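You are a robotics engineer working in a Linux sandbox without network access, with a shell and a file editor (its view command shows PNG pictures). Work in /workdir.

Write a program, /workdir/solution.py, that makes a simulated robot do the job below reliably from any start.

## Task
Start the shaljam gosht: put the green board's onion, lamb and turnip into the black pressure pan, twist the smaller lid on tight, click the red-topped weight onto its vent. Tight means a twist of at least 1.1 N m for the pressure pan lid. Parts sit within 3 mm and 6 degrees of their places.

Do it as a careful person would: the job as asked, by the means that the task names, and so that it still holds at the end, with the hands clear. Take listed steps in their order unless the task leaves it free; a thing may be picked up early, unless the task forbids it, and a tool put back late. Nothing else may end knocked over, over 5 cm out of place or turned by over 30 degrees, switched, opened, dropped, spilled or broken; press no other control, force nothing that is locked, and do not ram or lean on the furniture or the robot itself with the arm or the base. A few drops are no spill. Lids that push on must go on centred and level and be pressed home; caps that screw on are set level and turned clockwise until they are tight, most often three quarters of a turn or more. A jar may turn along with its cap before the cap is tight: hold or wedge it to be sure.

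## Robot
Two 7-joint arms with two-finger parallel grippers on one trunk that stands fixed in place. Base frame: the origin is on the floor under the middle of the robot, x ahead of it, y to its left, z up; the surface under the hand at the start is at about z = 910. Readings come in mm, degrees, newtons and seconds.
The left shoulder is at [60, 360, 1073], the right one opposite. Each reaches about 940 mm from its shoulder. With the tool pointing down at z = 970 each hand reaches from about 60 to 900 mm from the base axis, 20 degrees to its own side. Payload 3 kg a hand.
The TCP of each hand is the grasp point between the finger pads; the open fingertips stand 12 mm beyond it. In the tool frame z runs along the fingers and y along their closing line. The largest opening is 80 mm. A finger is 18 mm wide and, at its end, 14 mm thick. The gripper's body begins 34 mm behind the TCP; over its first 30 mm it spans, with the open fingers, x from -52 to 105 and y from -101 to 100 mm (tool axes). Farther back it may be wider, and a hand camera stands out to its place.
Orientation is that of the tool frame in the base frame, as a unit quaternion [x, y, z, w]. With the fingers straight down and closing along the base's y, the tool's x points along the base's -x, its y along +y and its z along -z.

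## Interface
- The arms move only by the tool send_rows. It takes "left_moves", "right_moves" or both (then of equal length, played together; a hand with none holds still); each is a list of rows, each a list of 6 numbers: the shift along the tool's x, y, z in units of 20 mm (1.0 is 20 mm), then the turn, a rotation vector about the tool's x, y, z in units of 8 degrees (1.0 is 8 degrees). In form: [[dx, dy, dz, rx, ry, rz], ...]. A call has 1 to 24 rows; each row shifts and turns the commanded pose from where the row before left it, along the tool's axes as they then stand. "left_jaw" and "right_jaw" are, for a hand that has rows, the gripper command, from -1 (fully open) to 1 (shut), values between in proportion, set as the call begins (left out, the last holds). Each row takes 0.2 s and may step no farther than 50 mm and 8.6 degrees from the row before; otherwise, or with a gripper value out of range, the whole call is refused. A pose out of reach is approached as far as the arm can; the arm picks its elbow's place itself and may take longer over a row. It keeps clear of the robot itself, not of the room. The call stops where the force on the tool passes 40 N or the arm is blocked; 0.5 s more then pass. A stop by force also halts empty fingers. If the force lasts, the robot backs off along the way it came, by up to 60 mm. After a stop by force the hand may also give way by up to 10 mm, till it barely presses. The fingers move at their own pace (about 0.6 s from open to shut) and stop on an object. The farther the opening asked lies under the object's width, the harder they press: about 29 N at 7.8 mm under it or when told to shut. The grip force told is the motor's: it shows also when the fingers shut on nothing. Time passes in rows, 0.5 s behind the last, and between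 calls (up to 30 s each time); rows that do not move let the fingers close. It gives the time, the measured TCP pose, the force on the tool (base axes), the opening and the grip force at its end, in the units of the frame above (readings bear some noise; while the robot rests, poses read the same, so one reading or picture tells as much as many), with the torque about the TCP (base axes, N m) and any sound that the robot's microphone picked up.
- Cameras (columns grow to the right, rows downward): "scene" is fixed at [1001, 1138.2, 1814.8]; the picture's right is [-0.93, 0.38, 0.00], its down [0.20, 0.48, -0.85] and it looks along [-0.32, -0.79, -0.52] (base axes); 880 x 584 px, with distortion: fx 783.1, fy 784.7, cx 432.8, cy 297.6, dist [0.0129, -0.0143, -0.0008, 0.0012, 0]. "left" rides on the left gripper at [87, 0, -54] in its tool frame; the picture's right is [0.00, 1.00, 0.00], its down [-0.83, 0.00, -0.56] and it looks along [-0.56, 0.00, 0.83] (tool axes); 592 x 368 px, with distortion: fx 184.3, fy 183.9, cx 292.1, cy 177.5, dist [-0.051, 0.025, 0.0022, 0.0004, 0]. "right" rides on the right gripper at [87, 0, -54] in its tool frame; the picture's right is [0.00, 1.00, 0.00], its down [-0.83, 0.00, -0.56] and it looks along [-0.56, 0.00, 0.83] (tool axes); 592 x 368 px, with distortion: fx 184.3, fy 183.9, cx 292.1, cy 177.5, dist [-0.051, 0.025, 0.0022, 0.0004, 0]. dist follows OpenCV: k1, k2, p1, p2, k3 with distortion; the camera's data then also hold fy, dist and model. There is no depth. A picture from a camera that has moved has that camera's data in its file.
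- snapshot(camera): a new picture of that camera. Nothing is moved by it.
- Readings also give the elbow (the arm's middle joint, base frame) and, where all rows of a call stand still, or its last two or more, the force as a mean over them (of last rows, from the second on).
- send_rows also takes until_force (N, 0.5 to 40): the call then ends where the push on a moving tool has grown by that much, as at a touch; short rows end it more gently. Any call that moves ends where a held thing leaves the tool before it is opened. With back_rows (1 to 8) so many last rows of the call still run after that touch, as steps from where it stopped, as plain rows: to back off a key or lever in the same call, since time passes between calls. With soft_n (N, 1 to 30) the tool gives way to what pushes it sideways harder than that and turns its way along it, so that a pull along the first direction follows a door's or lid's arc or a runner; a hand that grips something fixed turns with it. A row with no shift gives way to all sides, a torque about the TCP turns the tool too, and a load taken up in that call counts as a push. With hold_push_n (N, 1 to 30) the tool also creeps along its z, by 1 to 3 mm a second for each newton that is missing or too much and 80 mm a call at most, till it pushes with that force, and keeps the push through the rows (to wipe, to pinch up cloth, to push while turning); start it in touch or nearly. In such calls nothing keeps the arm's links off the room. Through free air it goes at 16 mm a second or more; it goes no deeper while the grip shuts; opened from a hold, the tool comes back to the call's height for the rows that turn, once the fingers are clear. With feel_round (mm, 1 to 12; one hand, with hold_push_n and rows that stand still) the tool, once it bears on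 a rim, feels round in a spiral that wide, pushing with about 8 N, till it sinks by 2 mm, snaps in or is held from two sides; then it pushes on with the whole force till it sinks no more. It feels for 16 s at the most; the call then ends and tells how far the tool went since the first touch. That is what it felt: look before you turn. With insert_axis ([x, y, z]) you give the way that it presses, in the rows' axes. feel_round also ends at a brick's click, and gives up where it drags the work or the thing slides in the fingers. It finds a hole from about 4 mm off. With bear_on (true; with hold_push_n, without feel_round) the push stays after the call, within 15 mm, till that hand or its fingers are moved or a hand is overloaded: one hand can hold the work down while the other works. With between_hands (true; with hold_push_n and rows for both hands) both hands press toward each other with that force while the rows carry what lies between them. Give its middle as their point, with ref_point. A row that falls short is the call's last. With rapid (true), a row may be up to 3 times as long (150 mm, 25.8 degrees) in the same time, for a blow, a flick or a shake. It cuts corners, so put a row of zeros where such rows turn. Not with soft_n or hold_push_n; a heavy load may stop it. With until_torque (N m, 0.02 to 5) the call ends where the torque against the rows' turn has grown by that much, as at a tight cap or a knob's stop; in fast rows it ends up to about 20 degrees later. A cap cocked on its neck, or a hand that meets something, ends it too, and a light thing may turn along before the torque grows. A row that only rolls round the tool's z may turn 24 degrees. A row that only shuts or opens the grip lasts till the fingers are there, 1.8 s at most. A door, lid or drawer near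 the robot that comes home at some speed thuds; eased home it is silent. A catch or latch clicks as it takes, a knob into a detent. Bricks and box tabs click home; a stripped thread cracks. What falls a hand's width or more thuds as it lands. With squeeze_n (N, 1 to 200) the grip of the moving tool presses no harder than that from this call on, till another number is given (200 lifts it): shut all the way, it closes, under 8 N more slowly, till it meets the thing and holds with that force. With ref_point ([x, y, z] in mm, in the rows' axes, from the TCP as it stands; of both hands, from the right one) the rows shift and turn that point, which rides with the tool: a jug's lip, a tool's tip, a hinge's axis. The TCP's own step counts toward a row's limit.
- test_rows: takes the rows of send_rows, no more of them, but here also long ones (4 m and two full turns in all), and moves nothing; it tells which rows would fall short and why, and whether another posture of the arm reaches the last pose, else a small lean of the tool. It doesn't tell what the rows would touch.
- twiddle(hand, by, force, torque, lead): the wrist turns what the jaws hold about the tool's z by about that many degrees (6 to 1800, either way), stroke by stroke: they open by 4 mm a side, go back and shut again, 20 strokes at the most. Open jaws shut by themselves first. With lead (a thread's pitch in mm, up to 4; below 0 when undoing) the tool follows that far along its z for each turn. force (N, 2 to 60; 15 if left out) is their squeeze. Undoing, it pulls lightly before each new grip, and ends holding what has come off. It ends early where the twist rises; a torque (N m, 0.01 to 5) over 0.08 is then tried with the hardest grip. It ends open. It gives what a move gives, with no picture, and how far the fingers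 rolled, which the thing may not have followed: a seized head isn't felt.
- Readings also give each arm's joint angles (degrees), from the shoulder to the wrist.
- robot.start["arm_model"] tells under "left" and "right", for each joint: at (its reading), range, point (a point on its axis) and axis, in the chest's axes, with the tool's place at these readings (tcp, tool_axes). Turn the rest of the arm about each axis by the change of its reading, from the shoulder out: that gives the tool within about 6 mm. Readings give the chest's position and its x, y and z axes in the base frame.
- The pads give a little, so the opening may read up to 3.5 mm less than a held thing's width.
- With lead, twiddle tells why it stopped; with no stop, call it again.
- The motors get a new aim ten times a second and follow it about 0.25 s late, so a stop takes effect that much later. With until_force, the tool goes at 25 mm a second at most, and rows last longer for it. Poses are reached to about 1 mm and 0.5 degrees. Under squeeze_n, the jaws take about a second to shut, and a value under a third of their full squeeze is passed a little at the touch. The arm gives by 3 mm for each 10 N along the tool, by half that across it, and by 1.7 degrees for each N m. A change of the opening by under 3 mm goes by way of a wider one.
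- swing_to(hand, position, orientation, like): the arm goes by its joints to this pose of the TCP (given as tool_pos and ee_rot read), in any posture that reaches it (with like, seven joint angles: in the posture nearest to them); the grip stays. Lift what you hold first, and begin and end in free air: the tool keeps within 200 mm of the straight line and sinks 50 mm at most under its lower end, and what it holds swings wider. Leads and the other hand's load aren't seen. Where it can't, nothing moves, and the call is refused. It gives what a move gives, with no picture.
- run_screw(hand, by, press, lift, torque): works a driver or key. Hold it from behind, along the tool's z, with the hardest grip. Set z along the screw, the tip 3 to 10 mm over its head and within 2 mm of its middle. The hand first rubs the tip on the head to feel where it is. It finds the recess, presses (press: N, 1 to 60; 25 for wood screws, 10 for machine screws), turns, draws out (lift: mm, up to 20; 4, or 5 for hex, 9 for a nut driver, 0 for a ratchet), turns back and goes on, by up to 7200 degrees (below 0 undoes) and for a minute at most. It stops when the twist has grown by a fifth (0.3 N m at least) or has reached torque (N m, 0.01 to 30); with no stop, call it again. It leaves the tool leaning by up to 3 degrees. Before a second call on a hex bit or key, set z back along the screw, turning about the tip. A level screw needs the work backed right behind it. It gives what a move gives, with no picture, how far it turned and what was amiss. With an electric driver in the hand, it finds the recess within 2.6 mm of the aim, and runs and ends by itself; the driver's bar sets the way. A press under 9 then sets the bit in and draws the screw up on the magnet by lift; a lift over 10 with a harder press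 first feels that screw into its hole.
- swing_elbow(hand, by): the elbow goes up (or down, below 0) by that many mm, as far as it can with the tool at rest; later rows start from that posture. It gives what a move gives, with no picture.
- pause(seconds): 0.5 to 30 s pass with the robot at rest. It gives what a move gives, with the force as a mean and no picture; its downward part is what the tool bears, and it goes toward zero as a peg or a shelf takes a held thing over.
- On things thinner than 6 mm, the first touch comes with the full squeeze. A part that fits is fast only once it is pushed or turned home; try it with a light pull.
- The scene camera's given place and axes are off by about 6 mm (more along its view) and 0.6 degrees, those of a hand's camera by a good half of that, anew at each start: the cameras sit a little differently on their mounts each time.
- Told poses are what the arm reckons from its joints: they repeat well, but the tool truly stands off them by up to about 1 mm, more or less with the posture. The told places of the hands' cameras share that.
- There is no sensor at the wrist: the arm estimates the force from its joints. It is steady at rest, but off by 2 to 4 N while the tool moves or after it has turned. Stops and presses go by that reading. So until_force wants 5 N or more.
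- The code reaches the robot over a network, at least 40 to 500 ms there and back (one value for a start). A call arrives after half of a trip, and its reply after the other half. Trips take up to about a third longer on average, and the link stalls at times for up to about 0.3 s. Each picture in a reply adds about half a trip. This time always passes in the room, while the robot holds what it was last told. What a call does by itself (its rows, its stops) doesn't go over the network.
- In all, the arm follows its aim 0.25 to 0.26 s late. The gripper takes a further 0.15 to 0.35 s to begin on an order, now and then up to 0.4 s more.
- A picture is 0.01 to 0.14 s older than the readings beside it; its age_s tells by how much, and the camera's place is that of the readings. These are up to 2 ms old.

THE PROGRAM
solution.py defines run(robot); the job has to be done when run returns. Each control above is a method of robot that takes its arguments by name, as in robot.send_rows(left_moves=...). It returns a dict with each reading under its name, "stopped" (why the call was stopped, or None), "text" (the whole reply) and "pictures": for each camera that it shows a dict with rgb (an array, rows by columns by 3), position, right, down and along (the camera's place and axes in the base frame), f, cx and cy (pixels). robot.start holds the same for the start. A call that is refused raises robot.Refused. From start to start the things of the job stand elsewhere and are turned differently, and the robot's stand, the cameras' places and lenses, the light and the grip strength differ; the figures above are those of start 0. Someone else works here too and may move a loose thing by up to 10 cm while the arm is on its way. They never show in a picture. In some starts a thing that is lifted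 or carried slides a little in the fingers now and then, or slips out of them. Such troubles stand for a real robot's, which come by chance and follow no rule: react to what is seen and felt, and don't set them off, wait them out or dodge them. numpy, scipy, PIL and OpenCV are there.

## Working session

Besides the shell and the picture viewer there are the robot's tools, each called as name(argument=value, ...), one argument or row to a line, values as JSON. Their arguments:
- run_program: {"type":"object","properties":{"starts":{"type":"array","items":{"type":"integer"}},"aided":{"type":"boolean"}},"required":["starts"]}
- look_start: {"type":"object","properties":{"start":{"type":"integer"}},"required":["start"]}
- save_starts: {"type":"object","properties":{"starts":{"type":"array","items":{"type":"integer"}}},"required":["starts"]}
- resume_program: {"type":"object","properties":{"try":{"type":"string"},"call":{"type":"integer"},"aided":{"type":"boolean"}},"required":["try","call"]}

Start 0 reads:
clock: 0.0
left_tool_pos: [535.0, 274.1, 1278.4]
left_ee_rot: [0.0, 1.0, 0.0, 0.0]
left_force: [0.0, 0.0, 0.0]
left_torque: [0.0, 0.0, 0.0]
left_opening: 80.0
left_gripper_force: 0.1
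left_joint angles: [5.1, -12.6, 4.4, 102.1, 1.0, 90.6, 9.4]
left_elbow: [71.1, 353.0, 1399.0]
right_tool_pos: [472.1, -247.9, 1195.7]
right_ee_rot: [0.0, 1.0, 0.0, 0.002]
right_force: [0.0, 0.0, 0.0]
right_torque: [0.0, 0.0, 0.0]
right_opening: 80.0
right_gripper_force: 0.0
right_joint angles: [6.4, -24.4, 7.3, 125.2, 3.0, 78.9, 12.5]
right_elbow: [3.0, -356.2, 1394.9]
chest position: [0.0, -0.1, 1073.0]
chest axes: [[1.0, -0.0002, 0.0], [0.0002, 1.0, 0.0], [0.0, 0.0, 1.0]]
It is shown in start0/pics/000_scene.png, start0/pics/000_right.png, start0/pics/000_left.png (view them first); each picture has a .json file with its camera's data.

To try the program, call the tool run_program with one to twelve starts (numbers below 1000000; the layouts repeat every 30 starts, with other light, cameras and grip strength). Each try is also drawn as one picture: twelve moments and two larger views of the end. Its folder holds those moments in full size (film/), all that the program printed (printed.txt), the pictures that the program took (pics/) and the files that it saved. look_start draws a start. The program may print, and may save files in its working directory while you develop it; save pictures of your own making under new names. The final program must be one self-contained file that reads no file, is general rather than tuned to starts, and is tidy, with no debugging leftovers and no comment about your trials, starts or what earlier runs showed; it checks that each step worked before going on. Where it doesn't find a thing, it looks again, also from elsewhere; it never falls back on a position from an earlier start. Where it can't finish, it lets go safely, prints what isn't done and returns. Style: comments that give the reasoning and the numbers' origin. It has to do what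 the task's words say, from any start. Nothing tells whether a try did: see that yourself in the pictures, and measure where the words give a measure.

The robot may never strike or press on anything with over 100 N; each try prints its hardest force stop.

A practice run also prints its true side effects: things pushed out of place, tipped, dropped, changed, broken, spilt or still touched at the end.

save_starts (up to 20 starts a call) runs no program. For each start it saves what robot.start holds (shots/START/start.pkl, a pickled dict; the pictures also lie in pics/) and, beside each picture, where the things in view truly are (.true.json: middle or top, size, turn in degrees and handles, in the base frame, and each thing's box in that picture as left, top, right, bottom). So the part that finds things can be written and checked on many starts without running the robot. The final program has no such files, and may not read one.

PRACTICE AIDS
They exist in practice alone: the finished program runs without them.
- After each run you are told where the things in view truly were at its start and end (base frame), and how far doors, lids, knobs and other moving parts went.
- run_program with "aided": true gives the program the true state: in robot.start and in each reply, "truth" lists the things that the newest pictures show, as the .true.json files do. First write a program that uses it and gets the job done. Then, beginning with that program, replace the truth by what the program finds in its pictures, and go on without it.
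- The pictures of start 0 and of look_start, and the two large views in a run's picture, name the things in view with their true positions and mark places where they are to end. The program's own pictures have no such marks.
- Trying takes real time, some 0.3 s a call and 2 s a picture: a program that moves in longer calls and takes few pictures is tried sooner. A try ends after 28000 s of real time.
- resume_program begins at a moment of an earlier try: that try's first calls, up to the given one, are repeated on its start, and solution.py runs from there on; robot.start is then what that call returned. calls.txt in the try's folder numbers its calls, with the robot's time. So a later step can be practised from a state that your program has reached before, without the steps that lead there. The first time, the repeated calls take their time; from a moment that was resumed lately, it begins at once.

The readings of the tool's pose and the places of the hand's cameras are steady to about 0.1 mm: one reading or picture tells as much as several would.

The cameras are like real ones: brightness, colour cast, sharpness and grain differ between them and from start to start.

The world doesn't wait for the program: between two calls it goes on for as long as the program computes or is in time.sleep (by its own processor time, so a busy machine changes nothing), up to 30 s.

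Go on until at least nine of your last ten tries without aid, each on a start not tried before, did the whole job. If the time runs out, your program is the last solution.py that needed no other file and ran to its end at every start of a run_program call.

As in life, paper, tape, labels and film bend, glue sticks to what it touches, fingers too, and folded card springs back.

```bash
cd /workdir; ls -laR . | head -50; cat start0/pics/*.json; nproc; free -g; python -c "import cv2, scipy, numpy; print(cv2.__version__, scipy.__version__, numpy.__version__)"; pip list 2>/dev/null
```

```text
.:
total 16
drwxr-xr-x  4 agent agent 4096 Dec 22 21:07 .
drwxr-xr-x 22 root  root  4096 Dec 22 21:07 ..
drwxr-xr-x  2 agent agent 4096 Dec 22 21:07 pics
drwxr-xr-x  3 agent agent 4096 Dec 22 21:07 start0

./pics:
total 8
drwxr-xr-x 2 agent agent 4096 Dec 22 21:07 .
drwxr-xr-x 4 agent agent 4096 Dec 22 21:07 ..

./start0:
total 12
drwxr-xr-x 3 agent agent 4096 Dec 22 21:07 .
drwxr-xr-x 4 agent agent 4096 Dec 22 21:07 ..
drwxr-xr-x 2 agent agent 4096 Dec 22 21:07 pics

./start0/pics:
total 1476
drwxr-xr-x 2 agent agent   4096 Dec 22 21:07 .
drwxr-xr-x 3 agent agent   4096 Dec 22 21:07 ..
-rw-r--r-- 1 agent agent    269 Jan  1  1970 000_left.json
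-rw-r--r-- 1 agent agent 366760 Jan  1  1970 000_left.png
-rw-r--r-- 1 agent agent    271 Jan  1  1970 000_right.json
-rw-r--r-- 1 agent agent 309528 Jan  1  1970 000_right.png
-rw-r--r-- 1 agent agent    277 Jan  1  1970 000_scene.json
-rw-r--r-- 1 agent agent 808936 Jan  1  1970 000_scene.png
{"position": [449.1, 274.2, 1331.1], "right": [0.0006, 1.0, 0.0005], "down": [0.8274, -0.0008, 0.5616], "along": [0.5616, 0.0001, -0.8274], "f": 184.3, "cx": 292.1, "cy": 177.5, "fy": 183.9, "dist": [-0.051, 0.025, 0.0022, 0.0004, 0], "model": "radial", "age_s": 0.025}{"position": [386.0, -248.8, 1248.6], "right": [0.0009, 1.0, 0.0001], "down": [0.8252, -0.0008, 0.5648], "along": [0.5648, -0.0005, -0.8252], "f": 184.3, "cx": 292.1, "cy": 177.5, "fy": 183.9, "dist": [-0.051, 0.025, 0.0022, 0.0004, 0], "model": "radial", "age_s": 0.028}{"position": [1001.0, 1138.2, 1814.8], "right": [-0.9268, 0.3757, 0.0], "down": [0.1957, 0.4827, -0.8536], "along": [-0.3207, -0.7911, -0.5209], "f": 783.1, "cx": 432.8, "cy": 297.6, "fy": 784.7, "dist": [0.0129, -0.0143, -0.0008, 0.0012, 0], "model": "radial", "age_s": 0.058}2
               total        used        free      shared  buff/cache   available
Mem:               3           0           3           0           0           3
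Swap:              0           0           0
4.12.0 1.16.1 2.3.5
```

View /workdir/start0/pics/000_scene.png

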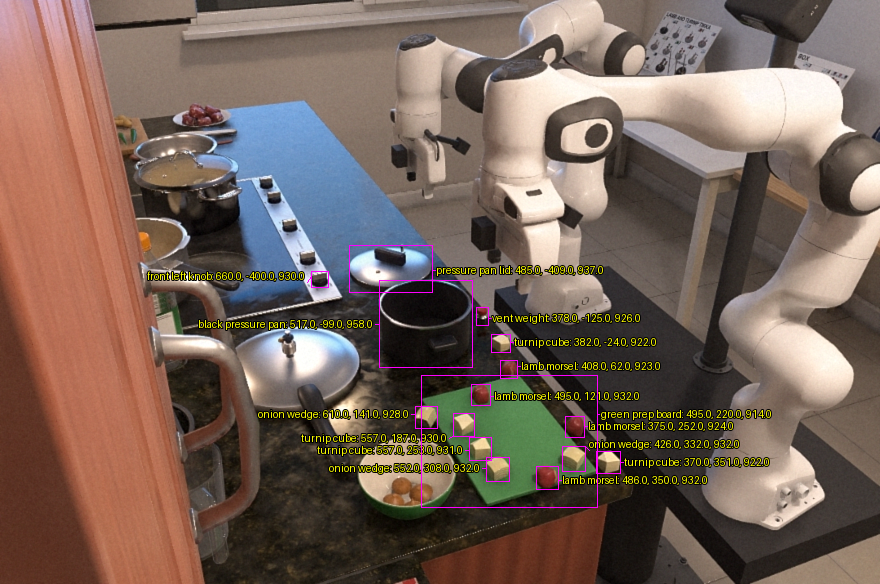

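View /workdir/start0/pics/000_right.png

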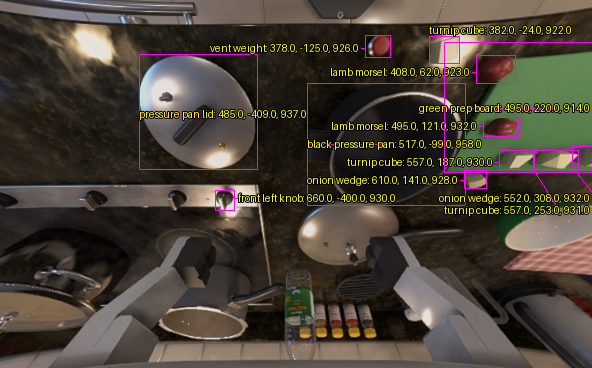

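View /workdir/start0/pics/000_left.png

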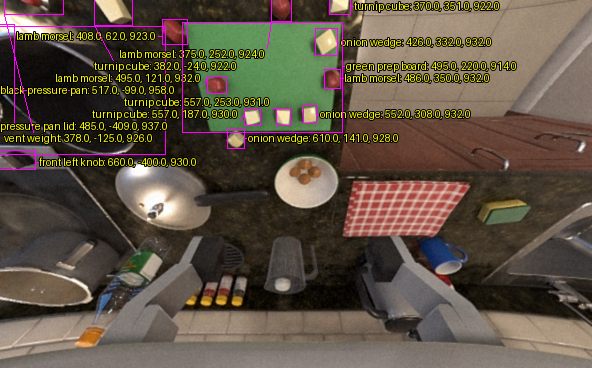

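save_starts(
  starts=[0,1,2,3,4,5,6,7,8,9,10,11,12,13,14,15,16,17,18,19],
)

```text
shots/0: start.pkl, pics/000_scene.true.json, pics/000_right.true.json, pics/000_left.true.json
shots/1: start.pkl, pics/000_scene.true.json, pics/000_right.true.json, pics/000_left.true.json
shots/2: start.pkl, pics/000_scene.true.json, pics/000_right.true.json, pics/000_left.true.json
shots/3: start.pkl, pics/000_scene.true.json, pics/000_right.true.json, pics/000_left.true.json
shots/4: start.pkl, pics/000_scene.true.json, pics/000_right.true.json, pics/000_left.true.json
shots/5: start.pkl, pics/000_scene.true.json, pics/000_right.true.json, pics/000_left.true.json
shots/6: start.pkl, pics/000_scene.true.json, pics/000_right.true.json, pics/000_left.true.json
shots/7: start.pkl, pics/000_scene.true.json, pics/000_right.true.json, pics/000_left.true.json
shots/8: start.pkl, pics/000_scene.true.json, pics/000_right.true.json, pics/000_left.true.json
shots/9: start.pkl, pics/000_scene.true.json, pics/000_right.true.json, pics/000_left.true.json
shots/10: start.pkl, pics/000_scene.true.json, pics/000_right.true.json, pics/000_left.true.json
shots/11: start.pkl, pics/000_scene.true.json, pics/000_right.true.json, pics/000_left.true.json
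shots/12: start.pkl, pics/000_scene.true.json, pics/000_right.true.json, pics/000_left.true.json
shots/13: start.pkl, pics/000_scene.true.json, pics/000_right.true.json, pics/000_left.true.json
shots/14: start.pkl, pics/000_scene.true.json, pics/000_right.true.json, pics/000_left.true.json
shots/15: start.pkl, pics/000_scene.true.json, pics/000_right.true.json, pics/000_left.true.json
shots/16: start.pkl, pics/000_scene.true.json, pics/000_right.true.json, pics/000_left.true.json
shots/17: start.pkl, pics/000_scene.true.json, pics/000_right.true.json, pics/000_left.true.json
shots/18: start.pkl, pics/000_scene.true.json, pics/000_right.true.json, pics/000_left.true.json
shots/19: start.pkl, pics/000_scene.true.json, pics/000_right.true.json, pics/000_left.true.json
```

```bash
cd /workdir; ls -R shots | head -30; cat shots/0/pics/*scene.true.json; python -c "
import pickle
d=pickle.load(open('shots/0/start.pkl','rb'))
for k,v in d.items():
    if k!='pictures': print(k,v)
for k,v in d['pictures'].items(): print(k,{a:(b if a!='rgb' else b.shape) for a,b in v.items()})
"
```

```text
shots:
0
1
10
11
12
13
14
15
16
17
18
19
2
3
4
5
6
7
8
9

shots/0:
pics
start.pkl

shots/0/pics:
000_left.json
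000_left.png
000_left.true.json
{"time_s": 0.0, "things": [{"name": "black pressure pan", "centre": [517.0, -99.0, 958.0], "size": [244.0, 186.0, 95.0], "yaw": 87.0, "tilt": 0, "foot_top_z": [910.0, 1005.0], "handles": [[512.0, -207.0, 975.0], [522.0, 9.0, 975.0]], "box": [379, 280, 472, 367]}, {"name": "onion wedge", "centre": [426.0, 332.0, 932.0], "size": [29.0, 28.0, 27.0], "yaw": -58.0, "tilt": 0, "foot_top_z": [919.0, 946.0], "box": [562, 446, 585, 471]}, {"name": "onion wedge", "centre": [552.0, 308.0, 932.0], "size": [29.0, 26.0, 27.0], "yaw": 8.0, "tilt": 0, "foot_top_z": [919.0, 946.0], "box": [486, 457, 509, 481]}, {"name": "onion wedge", "centre": [610.0, 141.0, 928.0], "size": [29.0, 26.0, 27.0], "yaw": -140.0, "tilt": 18, "foot_top_z": [909.0, 947.0], "box": [415, 406, 437, 428]}, {"name": "lamb morsel", "centre": [486.0, 350.0, 932.0], "size": [34.0, 29.0, 27.0], "yaw": 16.0, "tilt": 0, "foot_top_z": [919.0, 946.0], "box": [536, 466, 558, 489]}, {"name": "lamb morsel", "centre": [408.0, 62.0, 923.0], "size": [33.0, 27.0, 27.0], "yaw": -130.0, "tilt": 0, "foot_top_z": [910.0, 937.0], "box": [500, 360, 517, 378]}, {"name": "lamb morsel", "centre": [375.0, 252.0, 924.0], "size": [32.0, 29.0, 28.0], "yaw": 49.0, "tilt": 0, "foot_top_z": [910.0, 938.0], "box": [565, 416, 584, 437]}, {"name": "lamb morsel", "centre": [495.0, 121.0, 932.0], "size": [34.0, 30.0, 26.0], "yaw": -85.0, "tilt": 0, "foot_top_z": [919.0, 945.0], "box": [471, 384, 490, 405]}, {"name": "turnip cube", "centre": [370.0, 351.0, 922.0], "size": [27.0, 29.0, 25.0], "yaw": -178.0, "tilt": 0, "foot_top_z": [910.0, 935.0], "box": [596, 451, 620, 473]}, {"name": "turnip cube", "centre": [557.0, 253.0, 931.0], "size": [28.0, 28.0, 24.0], "yaw": -97.0, "tilt": 0, "foot_top_z": [919.0, 943.0], "box":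 [469, 437, 491, 460]}, {"name": "turnip cube", "centre": [557.0, 187.0, 930.0], "size": [27.0, 28.0, 23.0], "yaw": -82.0, "tilt": 0, "foot_top_z": [919.0, 942.0], "box": [453, 413, 474, 436]}, {"name": "turnip cube", "centre": [382.0, -24.0, 922.0], "size": [27.0, 28.0, 23.0], "yaw": -167.0, "tilt": 0, "foot_top_z": [910.0, 933.0], "box": [491, 334, 510, 352]}, {"name": "pressure pan lid", "centre": [485.0, -409.0, 937.0], "size": [198.0, 198.0, 54.0], "yaw": 129.0, "tilt": 0, "foot_top_z": [910.0, 964.0], "handles": [[485.0, -409.0, 952.0]], "box": [349, 245, 432, 292]}, {"name": "vent weight", "centre": [378.0, -125.0, 926.0], "size": [25.0, 25.0, 33.0], "yaw": -162.0, "tilt": 0, "foot_top_z": [910.0, 943.0], "box": [476, 307, 488, 325]}, {"name": "front left knob", "centre": [660.0, -400.0, 930.0], "handles": [[660.0, -400.0, 939.0]], "moves": "turns", "axis": [0.0, 0.0, 1.0], "pivot": [660.0, -400.0, 919.0], "now": 0.0, "shut_open": [0.0, 240.0], "box": [311, 271, 328, 287]}, {"name": "green prep board", "centre": [495.0, 220.0, 914.0], "size": [280.0, 200.0, 9.0], "yaw": -90.0, "tilt": 0, "foot_top_z": [910.0, 919.0], "box": [421, 375, 597, 507]}]}stopped None
text clock: 0.0
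left_tool_pos: [535.0, 274.1, 1278.4]
left_ee_rot: [0.0, 1.0, 0.0, 0.0]
left_force: [0.0, 0.0, 0.0]
left_torque: [0.0, 0.0, 0.0]
left_opening: 80.0
left_gripper_force: 0.1
left_joint angles: [5.1, -12.6, 4.4, 102.1, 1.0, 90.6, 9.4]
left_elbow: [71.1, 353.0, 1399.0]
right_tool_pos: [472.1, -247.9, 1195.7]
right_ee_rot: [0.0, 1.0, 0.0, 0.002]
right_force: [0.0, 0.0, 0.0]
right_torque: [0.0, 0.0, 0.0]
right_opening: 80.0
right_gripper_force: 0.0
right_joint angles: [6.4, -24.4, 7.3, 125.2, 3.0, 78.9, 12.5]
right_elbow: [3.0, -356.2, 1394.9]
chest position: [0.0, -0.1, 1073.0]
chest axes: [[1.0, -0.0002, 0.0], [0.0002, 1.0, 0.0], [0.0, 0.0, 1.0]]
clock 0.0
left_tool_pos [535.0, 274.1, 1278.4]
left_ee_rot [0.0, 1.0, 0.0, 0.0]
left_force [0.0, 0.0, 0.0]
left_torque [0.0, 0.0, 0.0]
left_opening 80.0
left_gripper_force 0.1
left_joint angles [5.1, -12.6, 4.4, 102.1, 1.0, 90.6, 9.4]
left_elbow [71.1, 353.0, 1399.0]
right_tool_pos [472.1, -247.9, 1195.7]
right_ee_rot [0.0, 1.0, 0.0, 0.002]
right_force [0.0, 0.0, 0.0]
right_torque [0.0, 0.0, 0.0]
right_opening 80.0
right_gripper_force 0.0
right_joint angles [6.4, -24.4, 7.3, 125.2, 3.0, 78.9, 12.5]
right_elbow [3.0, -356.2, 1394.9]
chest position [0.0, -0.1, 1073.0]
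chest axes [[1.0, -0.0002, 0.0], [0.0002, 1.0, 0.0], [0.0, 0.0, 1.0]]
arm_model {'left': {'at': [5.08, -12.64, 4.42, 102.06, 0.98, 90.58, 9.41], 'range': [[-164.0, 164.0], [-99.0, 99.0], [-164.0, 164.0], [6.0, 174.0], [-164.0, 164.0], [-33.0, 179.0], [-209.0, 119.0]], 'point': [[60.0, 360.0, 0.0], [60.0, 360.0, 0.0], [-8.9, 366.1, 308.3], [70.5, 352.7, 326.3], [448.3, 288.7, 412.5], [448.3, 288.7, 412.5], [535.0, 274.3, 305.4]], 'axis': [[0.0, 0.0, -1.0], [0.0886, 0.9961, 0.0], [0.218, -0.0194, -0.9757], [0.1633, 0.9864, 0.0169], [-0.9865, 0.1635, -0.0095], [0.1635, 0.9866, -0.0002], [0.0007, 0.0001, 1.0]], 'slides': [False, False, False, False, False, False, False], 'tcp': [535.0, 274.3, 205.4], 'tool_axes': [[-1.0, -0.0001, 0.0007], [-0.0001, 1.0, -0.0001], [-0.0007, -0.0001, -1.0]]}, 'right': {'at': [6.42, -24.39, 7.27, 125.19, 2.99, 78.87, 12.51], 'range': [[-164.0, 164.0], [-99.0, 99.0], [-164.0, 164.0], [6.0, 174.0], [-164.0, 164.0], [-33.0, 179.0], [-209.0, 119.0]], 'point': [[60.0, -360.0, 0.0], [60.0, -360.0, 0.0], [-69.7, -374.6, 287.8], [3.2, -355.9, 321.6], [385.7, -266.9, 329.4], [385.7, -266.9, 329.4], [471.9, -247.9, 222.7]], 'axis': [[0.0, 0.0, 1.0], [-0.1118, 0.9937, 0.0], [-0.4104, -0.0462, 0.9108], [-0.2254, 0.9729, -0.0522], [0.9586, 0.2119, -0.1902], [-0.216, 0.9764, -0.001], [0.003, -0.0003, -1.0]], 'slides': [False, False, False, False, False, False, False], 'tcp': [472.2, -247.9, 122.7], 'tool_axes': [[-1.0, 0.0006, -0.003], [0.0006, 1.0, -0.0003], [0.003, -0.0003, -1.0]]}}
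scene {'position': array([1001. , 1138.2, 1814.8]), 'right': array([-0.9268,  0.3757,  0.    ]), 'down': array([ 0.1957,  0.4827, -0.8536]), 'along': array([-0.3207, -0.7911, -0.5209]), 'f': 783.1, 'cx': 432.8, 'cy': 297.6, 'fy': 784.7, 'dist': array([ 0.0129, -0.0143, -0.0008,  0.0012,  0.    ]), 'model': 'radial', 'age_s': 0.058, 'rgb': (584, 880, 3)}
right {'position': array([ 386. , -248.8, 1248.6]), 'right': array([9.e-04, 1.e+00, 1.e-04]), 'down': array([ 8.252e-01, -8.000e-04,  5.648e-01]), 'along': array([ 5.648e-01, -5.000e-04, -8.252e-01]), 'f': 184.3, 'cx': 292.1, 'cy': 177.5, 'fy': 183.9, 'dist': array([-0.051 ,  0.025 ,  0.0022,  0.0004,  0.    ]), 'model': 'radial', 'age_s': 0.028, 'rgb': (368, 592, 3)}
left {'position': array([ 449.1,  274.2, 1331.1]), 'right': array([6.e-04, 1.e+00, 5.e-04]), 'down': array([ 8.274e-01, -8.000e-04,  5.616e-01]), 'along': array([ 5.616e-01,  1.000e-04, -8.274e-01]), 'f': 184.3, 'cx': 292.1, 'cy': 177.5, 'fy': 183.9, 'dist': array([-0.051 ,  0.025 ,  0.0022,  0.0004,  0.    ]), 'model': 'radial', 'age_s': 0.025, 'rgb': (368, 592, 3)}
```

save_starts(
  starts=[20,21,22,23,24,25,26,27,28,29],
)

```text
shots/20: start.pkl, pics/000_scene.true.json, pics/000_right.true.json, pics/000_left.true.json
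shots/21: start.pkl, pics/000_scene.true.json, pics/000_right.true.json, pics/000_left.true.json
shots/22: start.pkl, pics/000_scene.true.json, pics/000_right.true.json, pics/000_left.true.json
shots/23: start.pkl, pics/000_scene.true.json, pics/000_right.true.json, pics/000_left.true.json
shots/24: start.pkl, pics/000_scene.true.json, pics/000_right.true.json, pics/000_left.true.json
shots/25: start.pkl, pics/000_scene.true.json, pics/000_right.true.json, pics/000_left.true.json
shots/26: start.pkl, pics/000_scene.true.json, pics/000_right.true.json, pics/000_left.true.json
shots/27: start.pkl, pics/000_scene.true.json, pics/000_right.true.json, pics/000_left.true.json
shots/28: start.pkl, pics/000_scene.true.json, pics/000_right.true.json, pics/000_left.true.json
shots/29: start.pkl, pics/000_scene.true.json, pics/000_right.true.json, pics/000_left.true.json
```

```bash
cd /workdir; mkdir -p tmp; cat > sheet.py <<'E'
import sys,pickle,numpy as np,cv2
from PIL import Image
def sheet(ims,cols,out):
    while len(ims)%cols: ims.append(np.zeros_like(ims[0]))
    Image.fromarray(np.vstack([np.hstack(ims[i:i+cols]) for i in range(0,len(ims),cols)])).save(out)
if __name__=='__main__':
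  for k in range(5):
    ims=[]
    for s in range(6*k,6*k+6):
        im=pickle.load(open(f'shots/{s}/start.pkl','rb'))['pictures']['scene']['rgb'].copy()
        cv2.putText(im,str(s),(10,30),0,1,(255,255,0),2); ims.append(im)
    sheet(ims,2,f'tmp/scene{k}.png')
E
python sheet.py
python - <<'E'
import pickle,json,numpy as np
for s in range(30):
    d=pickle.load(open(f'/workdir/shots/{s}/start.pkl','rb'))
    T={}
    for c in ['scene','left','right']:
        for t in json.load(open(f'/workdir/shots/{s}/pics/000_{c}.true.json'))['things']:
            T[(t['name'],tuple(t['centre']))]=t
    p=d['pictures']
    print('==',s,d['left_tool_pos'],d['right_tool_pos'],p['scene']['position'],p['scene']['f'],p['left']['f'],p['right']['f'],d['chest position'])
    b=[t for t in T.values() if 'board' in t['name']][0]
    on=[];off=[]
    for t in T.values():
        if t['name'].split()[0] in('onion','lamb','turnip'):
            (on if t['foot_top_z'][0]>b['foot_top_z'][1]-3 else off).append(t['name'][0]+(str(t['tilt']) if t['tilt'] else ''))
        else: print('   ',t['name'],t['centre'],t.get('size'),t.get('yaw'),t.get('foot_top_z'))
    print('    on',on,'off',off)
E
```

```text
== 0 [535.0, 274.1, 1278.4] [472.1, -247.9, 1195.7] [1001.  1138.2 1814.8] 783.1 184.3 184.3 [0.0, -0.1, 1073.0]
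    black pressure pan [517.0, -99.0, 958.0] [244.0, 186.0, 95.0] 87.0 [910.0, 1005.0]
    pressure pan lid [485.0, -409.0, 937.0] [198.0, 198.0, 54.0] 129.0 [910.0, 964.0]
    vent weight [378.0, -125.0, 926.0] [25.0, 25.0, 33.0] -162.0 [910.0, 943.0]
    front left knob [660.0, -400.0, 930.0] None None None
    green prep board [495.0, 220.0, 914.0] [280.0, 200.0, 9.0] -90.0 [910.0, 919.0]
    on ['o', 'o', 'l', 'l', 't', 't'] off ['o18', 'l', 'l', 't', 't']
== 1 [594.3, 259.2, 1207.7] [599.6, -278.6, 1246.0] [ 832.1 1188.7 1682.6] 783.1 184.3 184.3 [0.2, 0.2, 1073.0]
    black pressure pan [559.0, -96.0, 958.0] [244.0, 186.0, 95.0] -86.0 [910.0, 1005.0]
    pressure pan lid [546.0, -394.0, 937.0] [198.0, 198.0, 54.0] -7.0 [910.0, 964.0]
    vent weight [426.0, -122.0, 926.0] [25.0, 25.0, 33.0] -3.0 [910.0, 943.0]
    green prep board [547.0, 214.0, 914.0] [280.0, 200.0, 9.0] -89.0 [910.0, 919.0]
    scrap bowl [755.0, 305.0, 944.0] [150.0, 148.0, 68.0] -90.0 [910.0, 978.0]
    on ['o', 'l', 'l', 'l', 'l', 't', 't', 't', 't'] off ['o86', 'o21']
== 2 [572.2, 201.3, 1177.8] [510.7, -239.3, 1276.4] [ 904.9  696.2 1946.9] 618.4 184.3 184.3 [0.1, -0.1, 1073.1]
    black pressure pan [550.0, -75.0, 958.0] [244.0, 186.0, 95.0] -90.0 [910.0, 1005.0]
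    pressure pan lid [552.0, -353.0, 937.0] [198.0, 198.0, 54.0] -95.0 [910.0, 964.0]
    vent weight [441.0, -170.0, 926.0] [25.0, 25.0, 33.0] -89.0 [910.0, 943.0]
    green prep board [557.0, 220.0, 914.0] [280.0, 200.0, 9.0] -91.0 [910.0, 919.0]
    on ['o', 'o', 'l', 'l', 'l', 't', 't', 't', 'o13'] off ['o86', 'l', 't']
== 3 [483.7, 271.3, 1203.5] [492.6, -161.5, 1249.9] [ 292.8 1186.9 1548.4] 783.1 184.3 184.3 [-0.1, 0.0, 1072.9]
    black pressure pan [550.0, -75.0, 958.0] [244.0, 186.0, 95.0] -90.0 [910.0, 1005.0]
    pressure pan lid [567.0, -399.0, 937.0] [198.0, 198.0, 54.0] -17.0 [910.0, 964.0]
    vent weight [568.0, -242.0, 926.0] [25.0, 25.0, 33.0] 123.0 [910.0, 943.0]
    green prep board [545.0, 220.0, 914.0] [280.0, 200.0, 9.0] -90.0 [910.0, 919.0]
    scrap bowl [755.0, 305.0, 944.0] [150.0, 148.0, 68.0] -90.0 [910.0, 978.0]
    on ['o', 'l', 'l', 't', 't', 't'] off ['o', 'o19', 'l24', 'l', 't90']
== 4 [583.0, 112.1, 1278.3] [510.5, -295.2, 1254.3] [ 327.2  782.6 1462. ] 700.7 184.3 184.3 [0.1, 0.1, 1073.0]
    black pressure pan [505.0, -164.0, 958.0] [244.0, 186.0, 95.0] -90.0 [910.0, 1005.0]
    pressure pan lid [480.0, -480.0, 937.0] [198.0, 198.0, 54.0] 175.0 [910.0, 964.0]
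    vent weight [382.0, -145.0, 926.0] [25.0, 25.0, 33.0] 91.0 [910.0, 943.0]
    scrap bowl [705.0, 205.0, 944.0] [150.0, 148.0, 68.0] -90.0 [910.0, 978.0]
    green prep board [495.0, 120.0, 914.0] [280.0, 200.0, 9.0] -90.0 [910.0, 919.0]
    on ['o', 'o', 'l', 'l', 't', 't', 't', 't'] off ['o21', 'l', 'l21']
== 5 [540.0, 261.6, 1273.5] [661.9, -154.6, 1204.6] [ 792.4 1206.8 1712.4] 783.1 184.3 184.3 [-0.0, -0.0, 1073.0]Traceback (most recent call last):
  File "<stdin>", line 10, in <module>
IndexError: list index out of range
```

```bash
cd /workdir; python - <<'E'
import pickle,json,numpy as np
for s in range(5,30):
    d=pickle.load(open(f'/workdir/shots/{s}/start.pkl','rb'))
    T={}
    for c in ['scene','left','right']:
        for t in json.load(open(f'/workdir/shots/{s}/pics/000_{c}.true.json'))['things']:
            T[(t['name'],tuple(t['centre']))]=t
    p=d['pictures']
    I=lambda v:[int(x) for x in v]
    print('==',s,I(d['left_tool_pos']),I(d['right_tool_pos']),I(p['scene']['position']),p['scene']['f'],p['left']['f'])
    on=[];off=[];o=[]
    for t in T.values():
        if t['name'].split()[0] in('onion','lamb','turnip'):
            (on if t['foot_top_z'][0]>915 else off).append(t['name'][0]+(str(t['tilt']) if t['tilt'] else ''))
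        elif 'size' in t: o.append(f"{t['name'].split()[-1]} {I(t['centre'])} {t['size'][0]:.0f} y{t['yaw']:.0f}")
    print('   ','; '.join(o))
    print('    on',*on,' off',*off)
E
```

```text
== 5 [540, 261, 1273] [661, -154, 1204] [792, 1206, 1712] 783.1 184.3
    pan [560, -32, 958] 244 y-87; lid [526, -349, 937] 198 y-61; weight [419, -85, 926] 25 y-152
    on o o o l l l t t  off l t23 t29
== 6 [573, 134, 1250] [554, -291, 1259] [812, 1552, 1571] 783.1 184.3
    pan [623, -210, 958] 244 y-89; lid [584, -466, 937] 198 y1; weight [471, -201, 926] 25 y-54; board [595, 120, 914] 280 y-90
    on o l l l l t t t o13  off o o t93
== 7 [607, 327, 1198] [611, -221, 1220] [190, 803, 1641] 579.0 184.3
    pan [453, -14, 958] 244 y-94; lid [438, -322, 937] 198 y34; weight [315, 13, 926] 25 y74; bowl [655, 355, 944] 150 y-90
    on o l l l t t t o13  off o17 o24 l25 t31
== 8 [495, 319, 1249] [503, -147, 1254] [355, 1673, 1809] 783.1 184.3
    pan [600, 25, 958] 244 y-90; lid [555, -262, 937] 198 y147; weight [470, -29, 926] 25 y138; board [595, 320, 914] 280 y-90
    on o l l l l t t t  off o o t24
== 9 [574, 286, 1201] [529, -153, 1197] [402, 1170, 1764] 783.1 184.3
    pan [397, -76, 958] 244 y90; lid [438, -387, 937] 198 y83; weight [456, -235, 926] 25 y8; bowl [655, 305, 944] 150 y-90
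    on o l l t t o13  off o29 o l l t25 t
== 10 [526, 280, 1214] [476, -90, 1258] [478, 946, 1463] 783.1 184.3
    pan [525, -55, 958] 244 y-94; lid [479, -341, 937] 198 y-54; weight [400, -112, 926] 25 y-73; board [501, 271, 914] 280 y-89; bowl [705, 355, 944] 150 y-90
    on o l l l t t t  off o28 o26 l t19
== 11 [514, 205, 1221] [522, -233, 1198] [449, 1543, 1911] 783.1 184.3
    pan [633, -75, 958] 244 y-92; lid [607, -320, 937] 198 y89; weight [493, -133, 926] 25 y-69; board [595, 220, 914] 280 y-90
    on o o l l l t t t  off o86 l t29
== 12 [567, 307, 1286] [539, -119, 1277] [435, 1538, 1949] 783.1 184.3
    pan [468, -66, 958] 244 y-84; lid [475, -398, 937] 198 y122; weight [325, 0, 926] 25 y-135; bowl [655, 305, 944] 150 y-90
    on o o l l l l t t t o13  off o t25
== 13 [481, 295, 1268] [597, -79, 1257] [979, 650, 2134] 783.1 184.3
    pan [500, 25, 958] 244 y-90; lid [457, -309, 937] 198 y70; weight [370, 80, 926] 25 y-33; board [498, 337, 914] 280 y-89
    on o l l l l t t t t  off o o
== 14 [604, 245, 1212] [591, -212, 1219] [621, -2146, 1893] 553.2 184.3
    pan [574, -109, 958] 244 y-89; lid [562, -373, 937] 198 y10; weight [433, -171, 926] 25 y-89; board [549, 237, 914] 280 y-87; bowl [755, 305, 944] 150 y-90
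    on o o o l l l t t  off l t25 t24
== 15 [516, 204, 1250] [606, -253, 1206] [1030, 1357, 2309] 783.1 184.3
    pan [600, -75, 958] 244 y-90; lid [550, -378, 937] 198 y-12; weight [529, -229, 926] 25 y-164; board [595, 220, 914] 280 y-90
    on o l l t t t t  off o22 o19 l19 l
== 16 [494, 429, 1282] [477, -88, 1239] [-248, 23, 2288] 611.4 184.3
    pan [480, 38, 958] 244 y-90; lid [423, -244, 937] 198 y-41; weight [340, 88, 926] 25 y23; bowl [655, 405, 944] 150 y-90
    on o l l l l t t t o13  off o o86 t18
== 17 [549, 351, 1221] [604, -128, 1253] [249, 1142, 1854] 748.6 184.3
    pan [526, -26, 958] 244 y-86; lid [512, -377, 937] 198 y-120; weight [414, -205, 926] 25 y-71; bowl [705, 355, 944] 150 y-90; board [495, 270, 914] 280 y-90
    on o o l l l t t  off o l22 t t
== 18 [514, 145, 1263] [502, -220, 1271] [598, 538, 2084] 472.0 184.3
    pan [614, -137, 958] 244 y-86; lid [587, -478, 937] 198 y10; weight [540, -303, 926] 25 y56; board [601, 179, 914] 280 y-91
    on o o o l l l t t t o13  off l t25
== 19 [430, 288, 1224] [553, -194, 1200] [711, 1575, 1979] 783.1 184.3
    pan [600, -25, 958] 244 y-90; lid [587, -329, 937] 198 y-168; weight [555, -180, 926] 25 y79; board [595, 270, 914] 280 y-90
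    on o l l t t t t  off o21 o86 l l19
== 20 [485, 333, 1253] [616, -214, 1243] [-57, 952, 2064] 681.3 184.3
    pan [505, -46, 958] 244 y-91; lid [488, -350, 937] 198 y-105; weight [372, -13, 926] 25 y-154; board [509, 273, 914] 280 y-91
    on o o l l l t t t  off o l18 t25
== 21 [613, 193, 1223] [461, -150, 1283] [875, 827, 1598] 649.8 184.3
    pan [605, -119, 958] 244 y-91; lid [601, -394, 937] 198 y-78; weight [471, -197, 926] 25 y-66; board [595, 170, 914] 280 y-90; bowl [805, 255, 944] 150 y-90
    on o o l l l t t t t  off o25 l
== 22 [471, 112, 1220] [571, -321, 1231] [983, -2148, 1985] 406.0 184.3
    pan [524, -174, 958] 244 y-85; lid [519, -526, 937] 198 y-141; weight [565, -353, 926] 25 y65; board [501, 135, 914] 280 y-93
    on o o l l l t t t t  off o25 l
== 23 [647, 159, 1213] [562, -276, 1242] [781, 1620, 1545] 783.1 184.3
    pan [658, -122, 958] 244 y-91; lid [650, -406, 937] 198 y18; weight [519, -196, 926] 25 y2; board [645, 170, 914] 280 y-90
    on o o l t t t t o13  off o l l l
== 24 [541, 228, 1258] [472, -297, 1189] [476, 1224, 1555] 783.1 184.3
    pan [623, -73, 958] 244 y-89; lid [616, -415, 937] 198 y49; weight [508, -242, 926] 25 y-69; board [586, 218, 914] 280 y-87
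    on o o o l l t t t t  off l l
== 25 [482, 253, 1214] [542, -148, 1280] [556, 865, 1720] 603.9 184.3
    pan [550, -25, 958] 244 y-90; lid [516, -359, 937] 198 y125; weight [563, -187, 926] 25 y-16; board [545, 270, 914] 280 y-90
    on o l l l t t t o13  off o o l t30
== 26 [555, 207, 1228] [487, -275, 1242] [78, 969, 1825] 783.1 184.3
    pan [500, -125, 958] 244 y-90; lid [500, -380, 937] 198 y-78; weight [391, -235, 926] 25 y-93; board [508, 158, 914] 280 y-89; bowl [705, 255, 944] 150 y-90
    on o l l l t t t  off o17 o86 l t
== 27 [511, 252, 1185] [556, -216, 1270] [1129, 270, 2277] 783.1 184.3
    pan [463, -63, 958] 244 y-93; lid [440, -382, 937] 198 y36; weight [330, -40, 926] 25 y-1; board [445, 220, 914] 280 y-90; bowl [655, 305, 944] 150 y-90
    on o o o l l t t t t  off l l19
== 28 [509, 332, 1266] [573, -132, 1286] [814, 902, 1751] 655.6 184.3
    pan [519, 34, 958] 244 y-90; lid [495, -298, 937] 198 y84; weight [508, -133, 926] 25 y-105; board [495, 320, 914] 280 y-90; bowl [705, 405, 944] 150 y-90
    on o l l l t t t  off o29 o l t
== 29 [467, 254, 1229] [506, -189, 1207] [723, 694, 2005] 548.8 184.3
    pan [556, -67, 958] 244 y-91; lid [509, -412, 937] 198 y-104; weight [484, -241, 926] 25 y9; board [545, 220, 914] 280 y-90
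    on o l l l l t t  off o o t t
```

View /workdir/tmp/scene0.png

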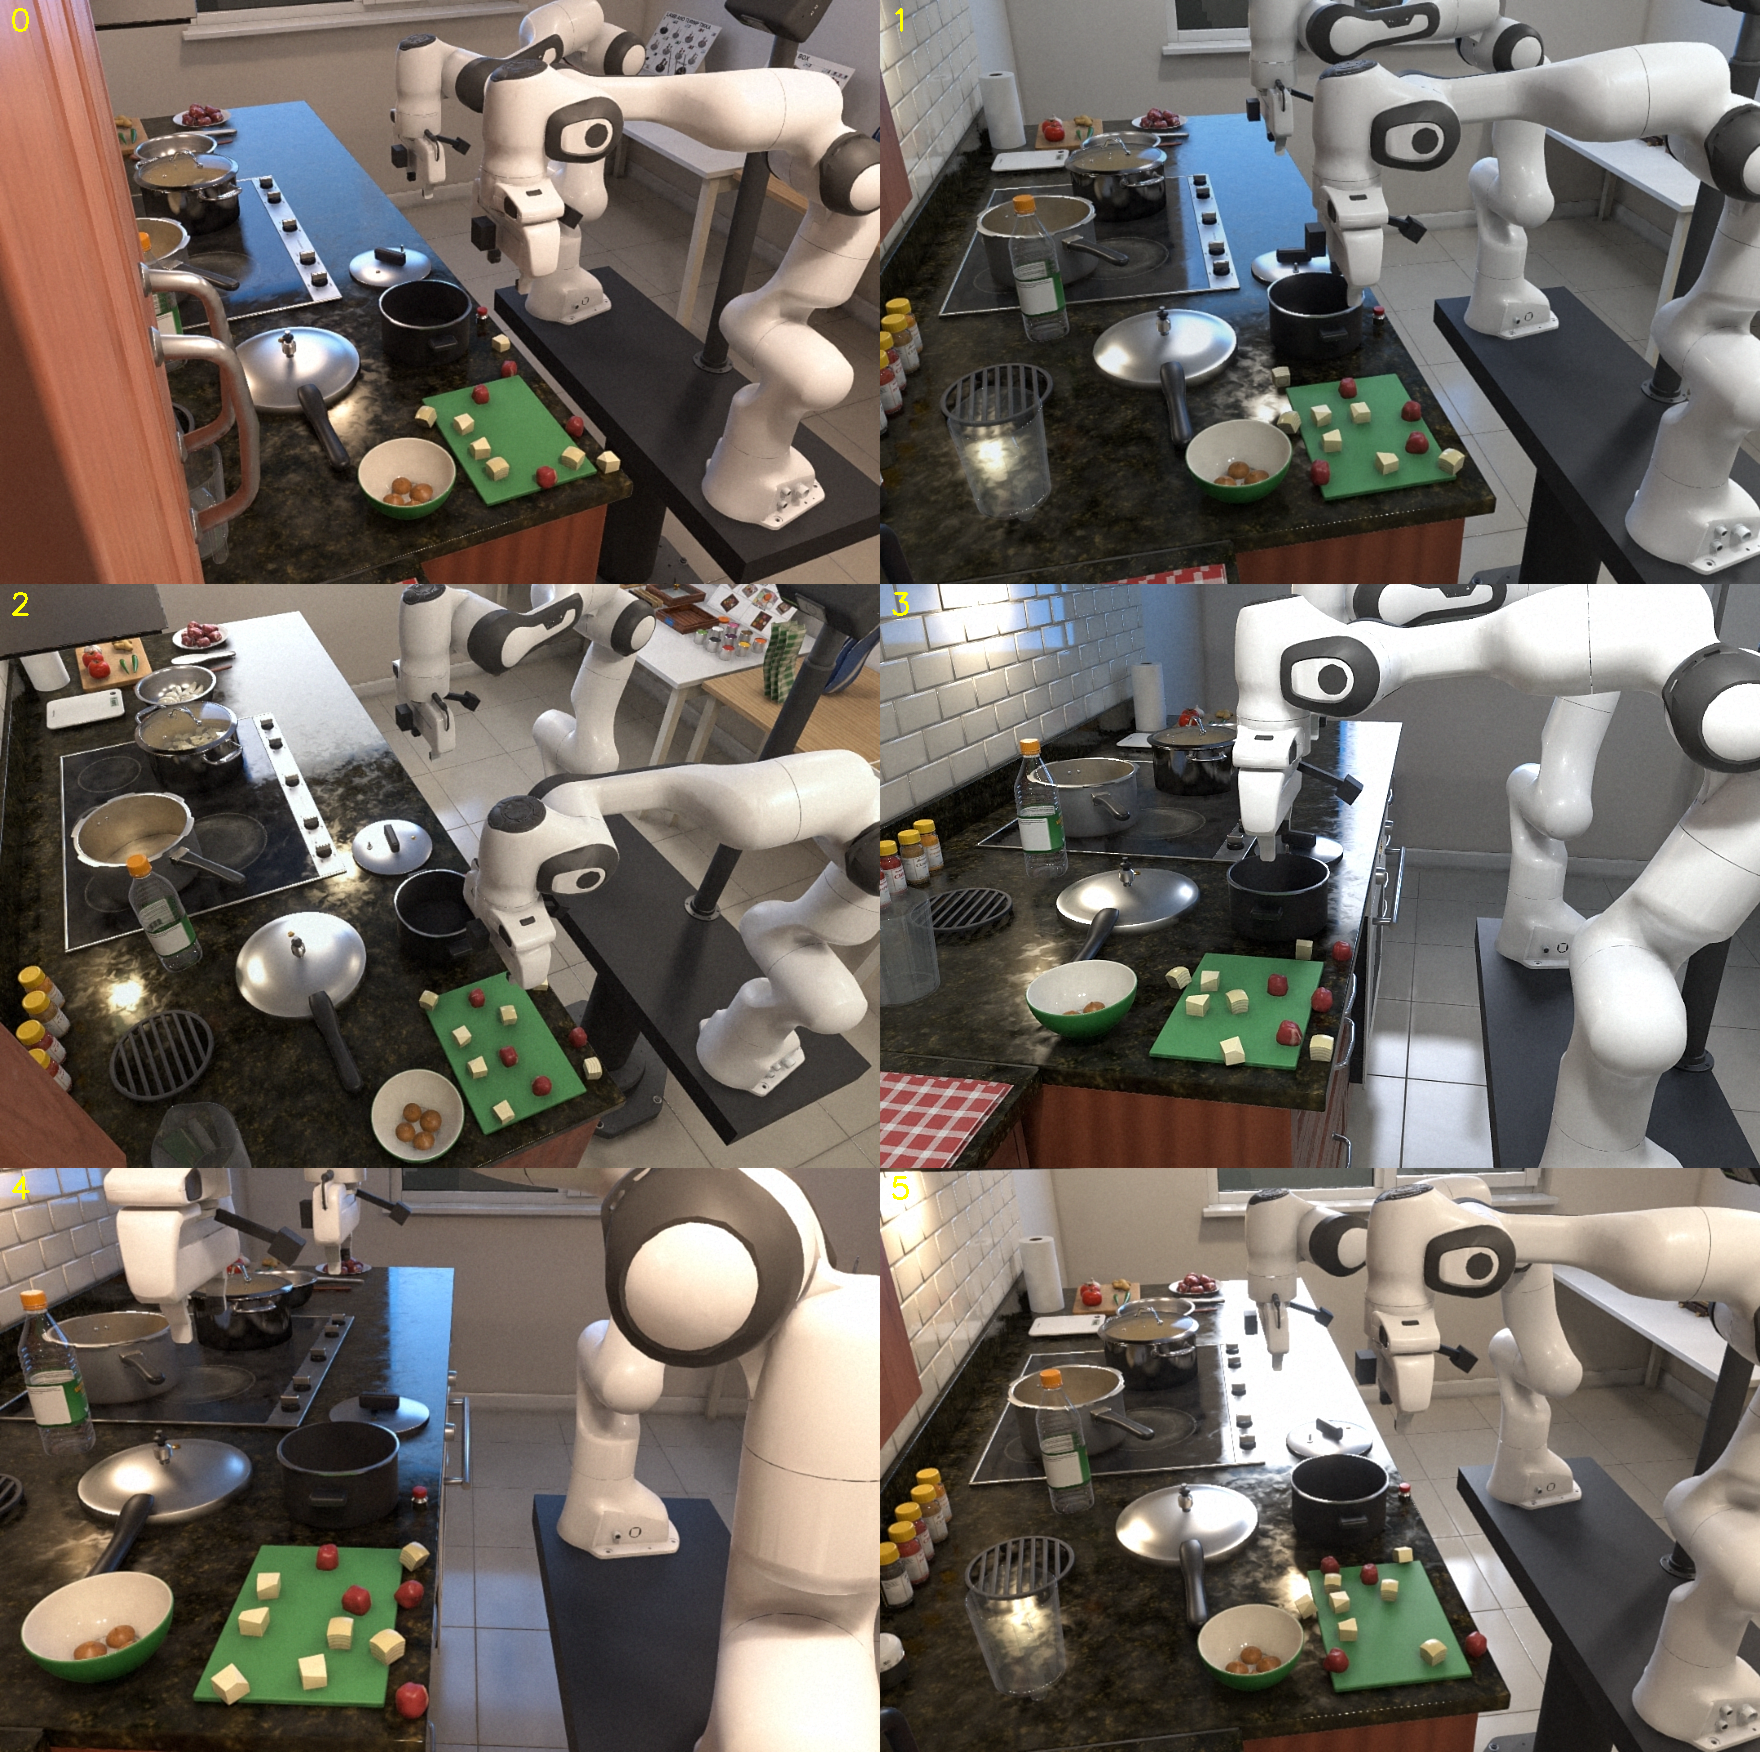

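```bash
cd /workdir; cat > base.py <<'E'
import numpy as np, cv2, pickle
from scipy.spatial.transform import Rotation as Rot

def down(yaw=0.0, pitch=0.0):
    """Fingers down, turned by yaw about the vertical; pitch about the tool's y."""
    return Rot.from_euler('z', yaw, degrees=True) * Rot.from_quat([0, 1, 0, 0]) * Rot.from_euler('y', pitch, degrees=True)

class Bot:
    def __init__(s, robot):
        s.r = robot; s.last = robot.start; s.n=0
        s.truth = robot.start.get('truth')
    def pose(s, h):
        return np.array(s.last[h+'_tool_pos'], float), Rot.from_quat(s.last[h+'_ee_rot'])
    def rows(s, h, p1, R1, step=40., ang=8., start=None, n=None):
        p, R = start or s.pose(h)
        p1 = np.array(p1, float)
        R1 = R if R1 is None else R1
        rv = (R.inv()*R1).as_rotvec(degrees=True)
        n = n or int(max(1, np.ceil(np.linalg.norm(p1-p)/step), np.ceil(np.linalg.norm(rv)/ang)))
        out = []
        for i in range(n):
            Ri = R*Rot.from_rotvec(rv*i/n, degrees=True)
            out.append([*(Ri.inv().apply((p1-p)/n)/20), *(rv/n/8)])
        return [[float(x) for x in r] for r in out]
    def call(s, name, **kw):
        r = getattr(s.r, name)(**kw)
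        if 'left_tool_pos' in r: s.last = r
        if r.get('truth'): s.truth = r['truth']
        return r
    def send(s, h, rows, jaw=None, **kw):
        for i in range(0, len(rows), 24):
            a = {h+'_moves': rows[i:i+24], **kw}
            if jaw is not None: a[h+'_jaw'] = jaw
            r = s.call('send_rows', **a)
            if r['stopped']: break
        return r
    def move(s, h, p, R=None, jaw=None, step=40., ang=8., **kw):
        return s.send(h, s.rows(h, p, R, step, ang), jaw, **kw)
    def show(s, h, tag=''):
        r = s.last
        p,R=s.pose(h)
        print(tag, 't', r['clock'], r[h+'_tool_pos'], np.round((R*down().inv()).as_euler('ZYX',degrees=True),1), 'F', r[h+'_force'], 'T', r[h+'_torque'], 'open', r[h+'_opening'], r[h+'_gripper_force'], 'stop', r['stopped'], {k:v for k,v in r.items() if not k.startswith(('left_','right_','chest')) and k not in('text','pictures','truth','clock','stopped','arm_model')})
    def snap(s, cam, tag):
        r = s.call('snapshot', camera=cam)
        pickle.dump((r['pictures'][cam], r.get('truth')), open(tag+'.pkl','wb'))
        return r
E
cat base.py > solution.py; cat >> solution.py <<'E'
def run(robot):
    b=Bot(robot)
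    T=robot.start['truth']; print(type(T), str(T)[:300])
    if isinstance(T,dict): T=T['things']
    g=lambda n:np.array([t for t in T if t['name']==n][0]['centre'])
    lid,pan,w,bd=g('pressure pan lid'),g('black pressure pan'),g('vent weight'),g('green prep board')
    r=b.move('right',[lid[0],lid[1],1020],down()); print(r['text'], r.keys(), r['pictures'].keys())
    r=b.snap('right','a'); print(r['text'], r.keys())
    b.move('right',[lid[0],lid[1],985],down(39)); b.snap('right','b')
    b.move('right',[lid[0],lid[1],985],down(-51)); b.snap('right','c')
    b.move('right',[lid[0],lid[1],1100],down(0))
    b.move('right',[pan[0],pan[1],1100],down(0)); b.snap('right','d')
    b.move('right',[pan[0],pan[1]-60,1040],down(90)); b.snap('right','e')
    b.move('right',[w[0],w[1],1040],down(0)); 
    b.move('right',[w[0]-10,w[1],980],down(0)); b.snap('right','f')
    b.move('right',[w[0],w[1],1150],down(0)); 
    b.move('left',[bd[0]+20,bd[1],1100],down(0,34)); b.show('left'); b.snap('left','g')
    b.move('left',[bd[0]+20,bd[1],1100],down(0,-34)); b.show('left'); b.snap('left','h')
    b.snap('scene','i')
E
```

```text
(no output)
```

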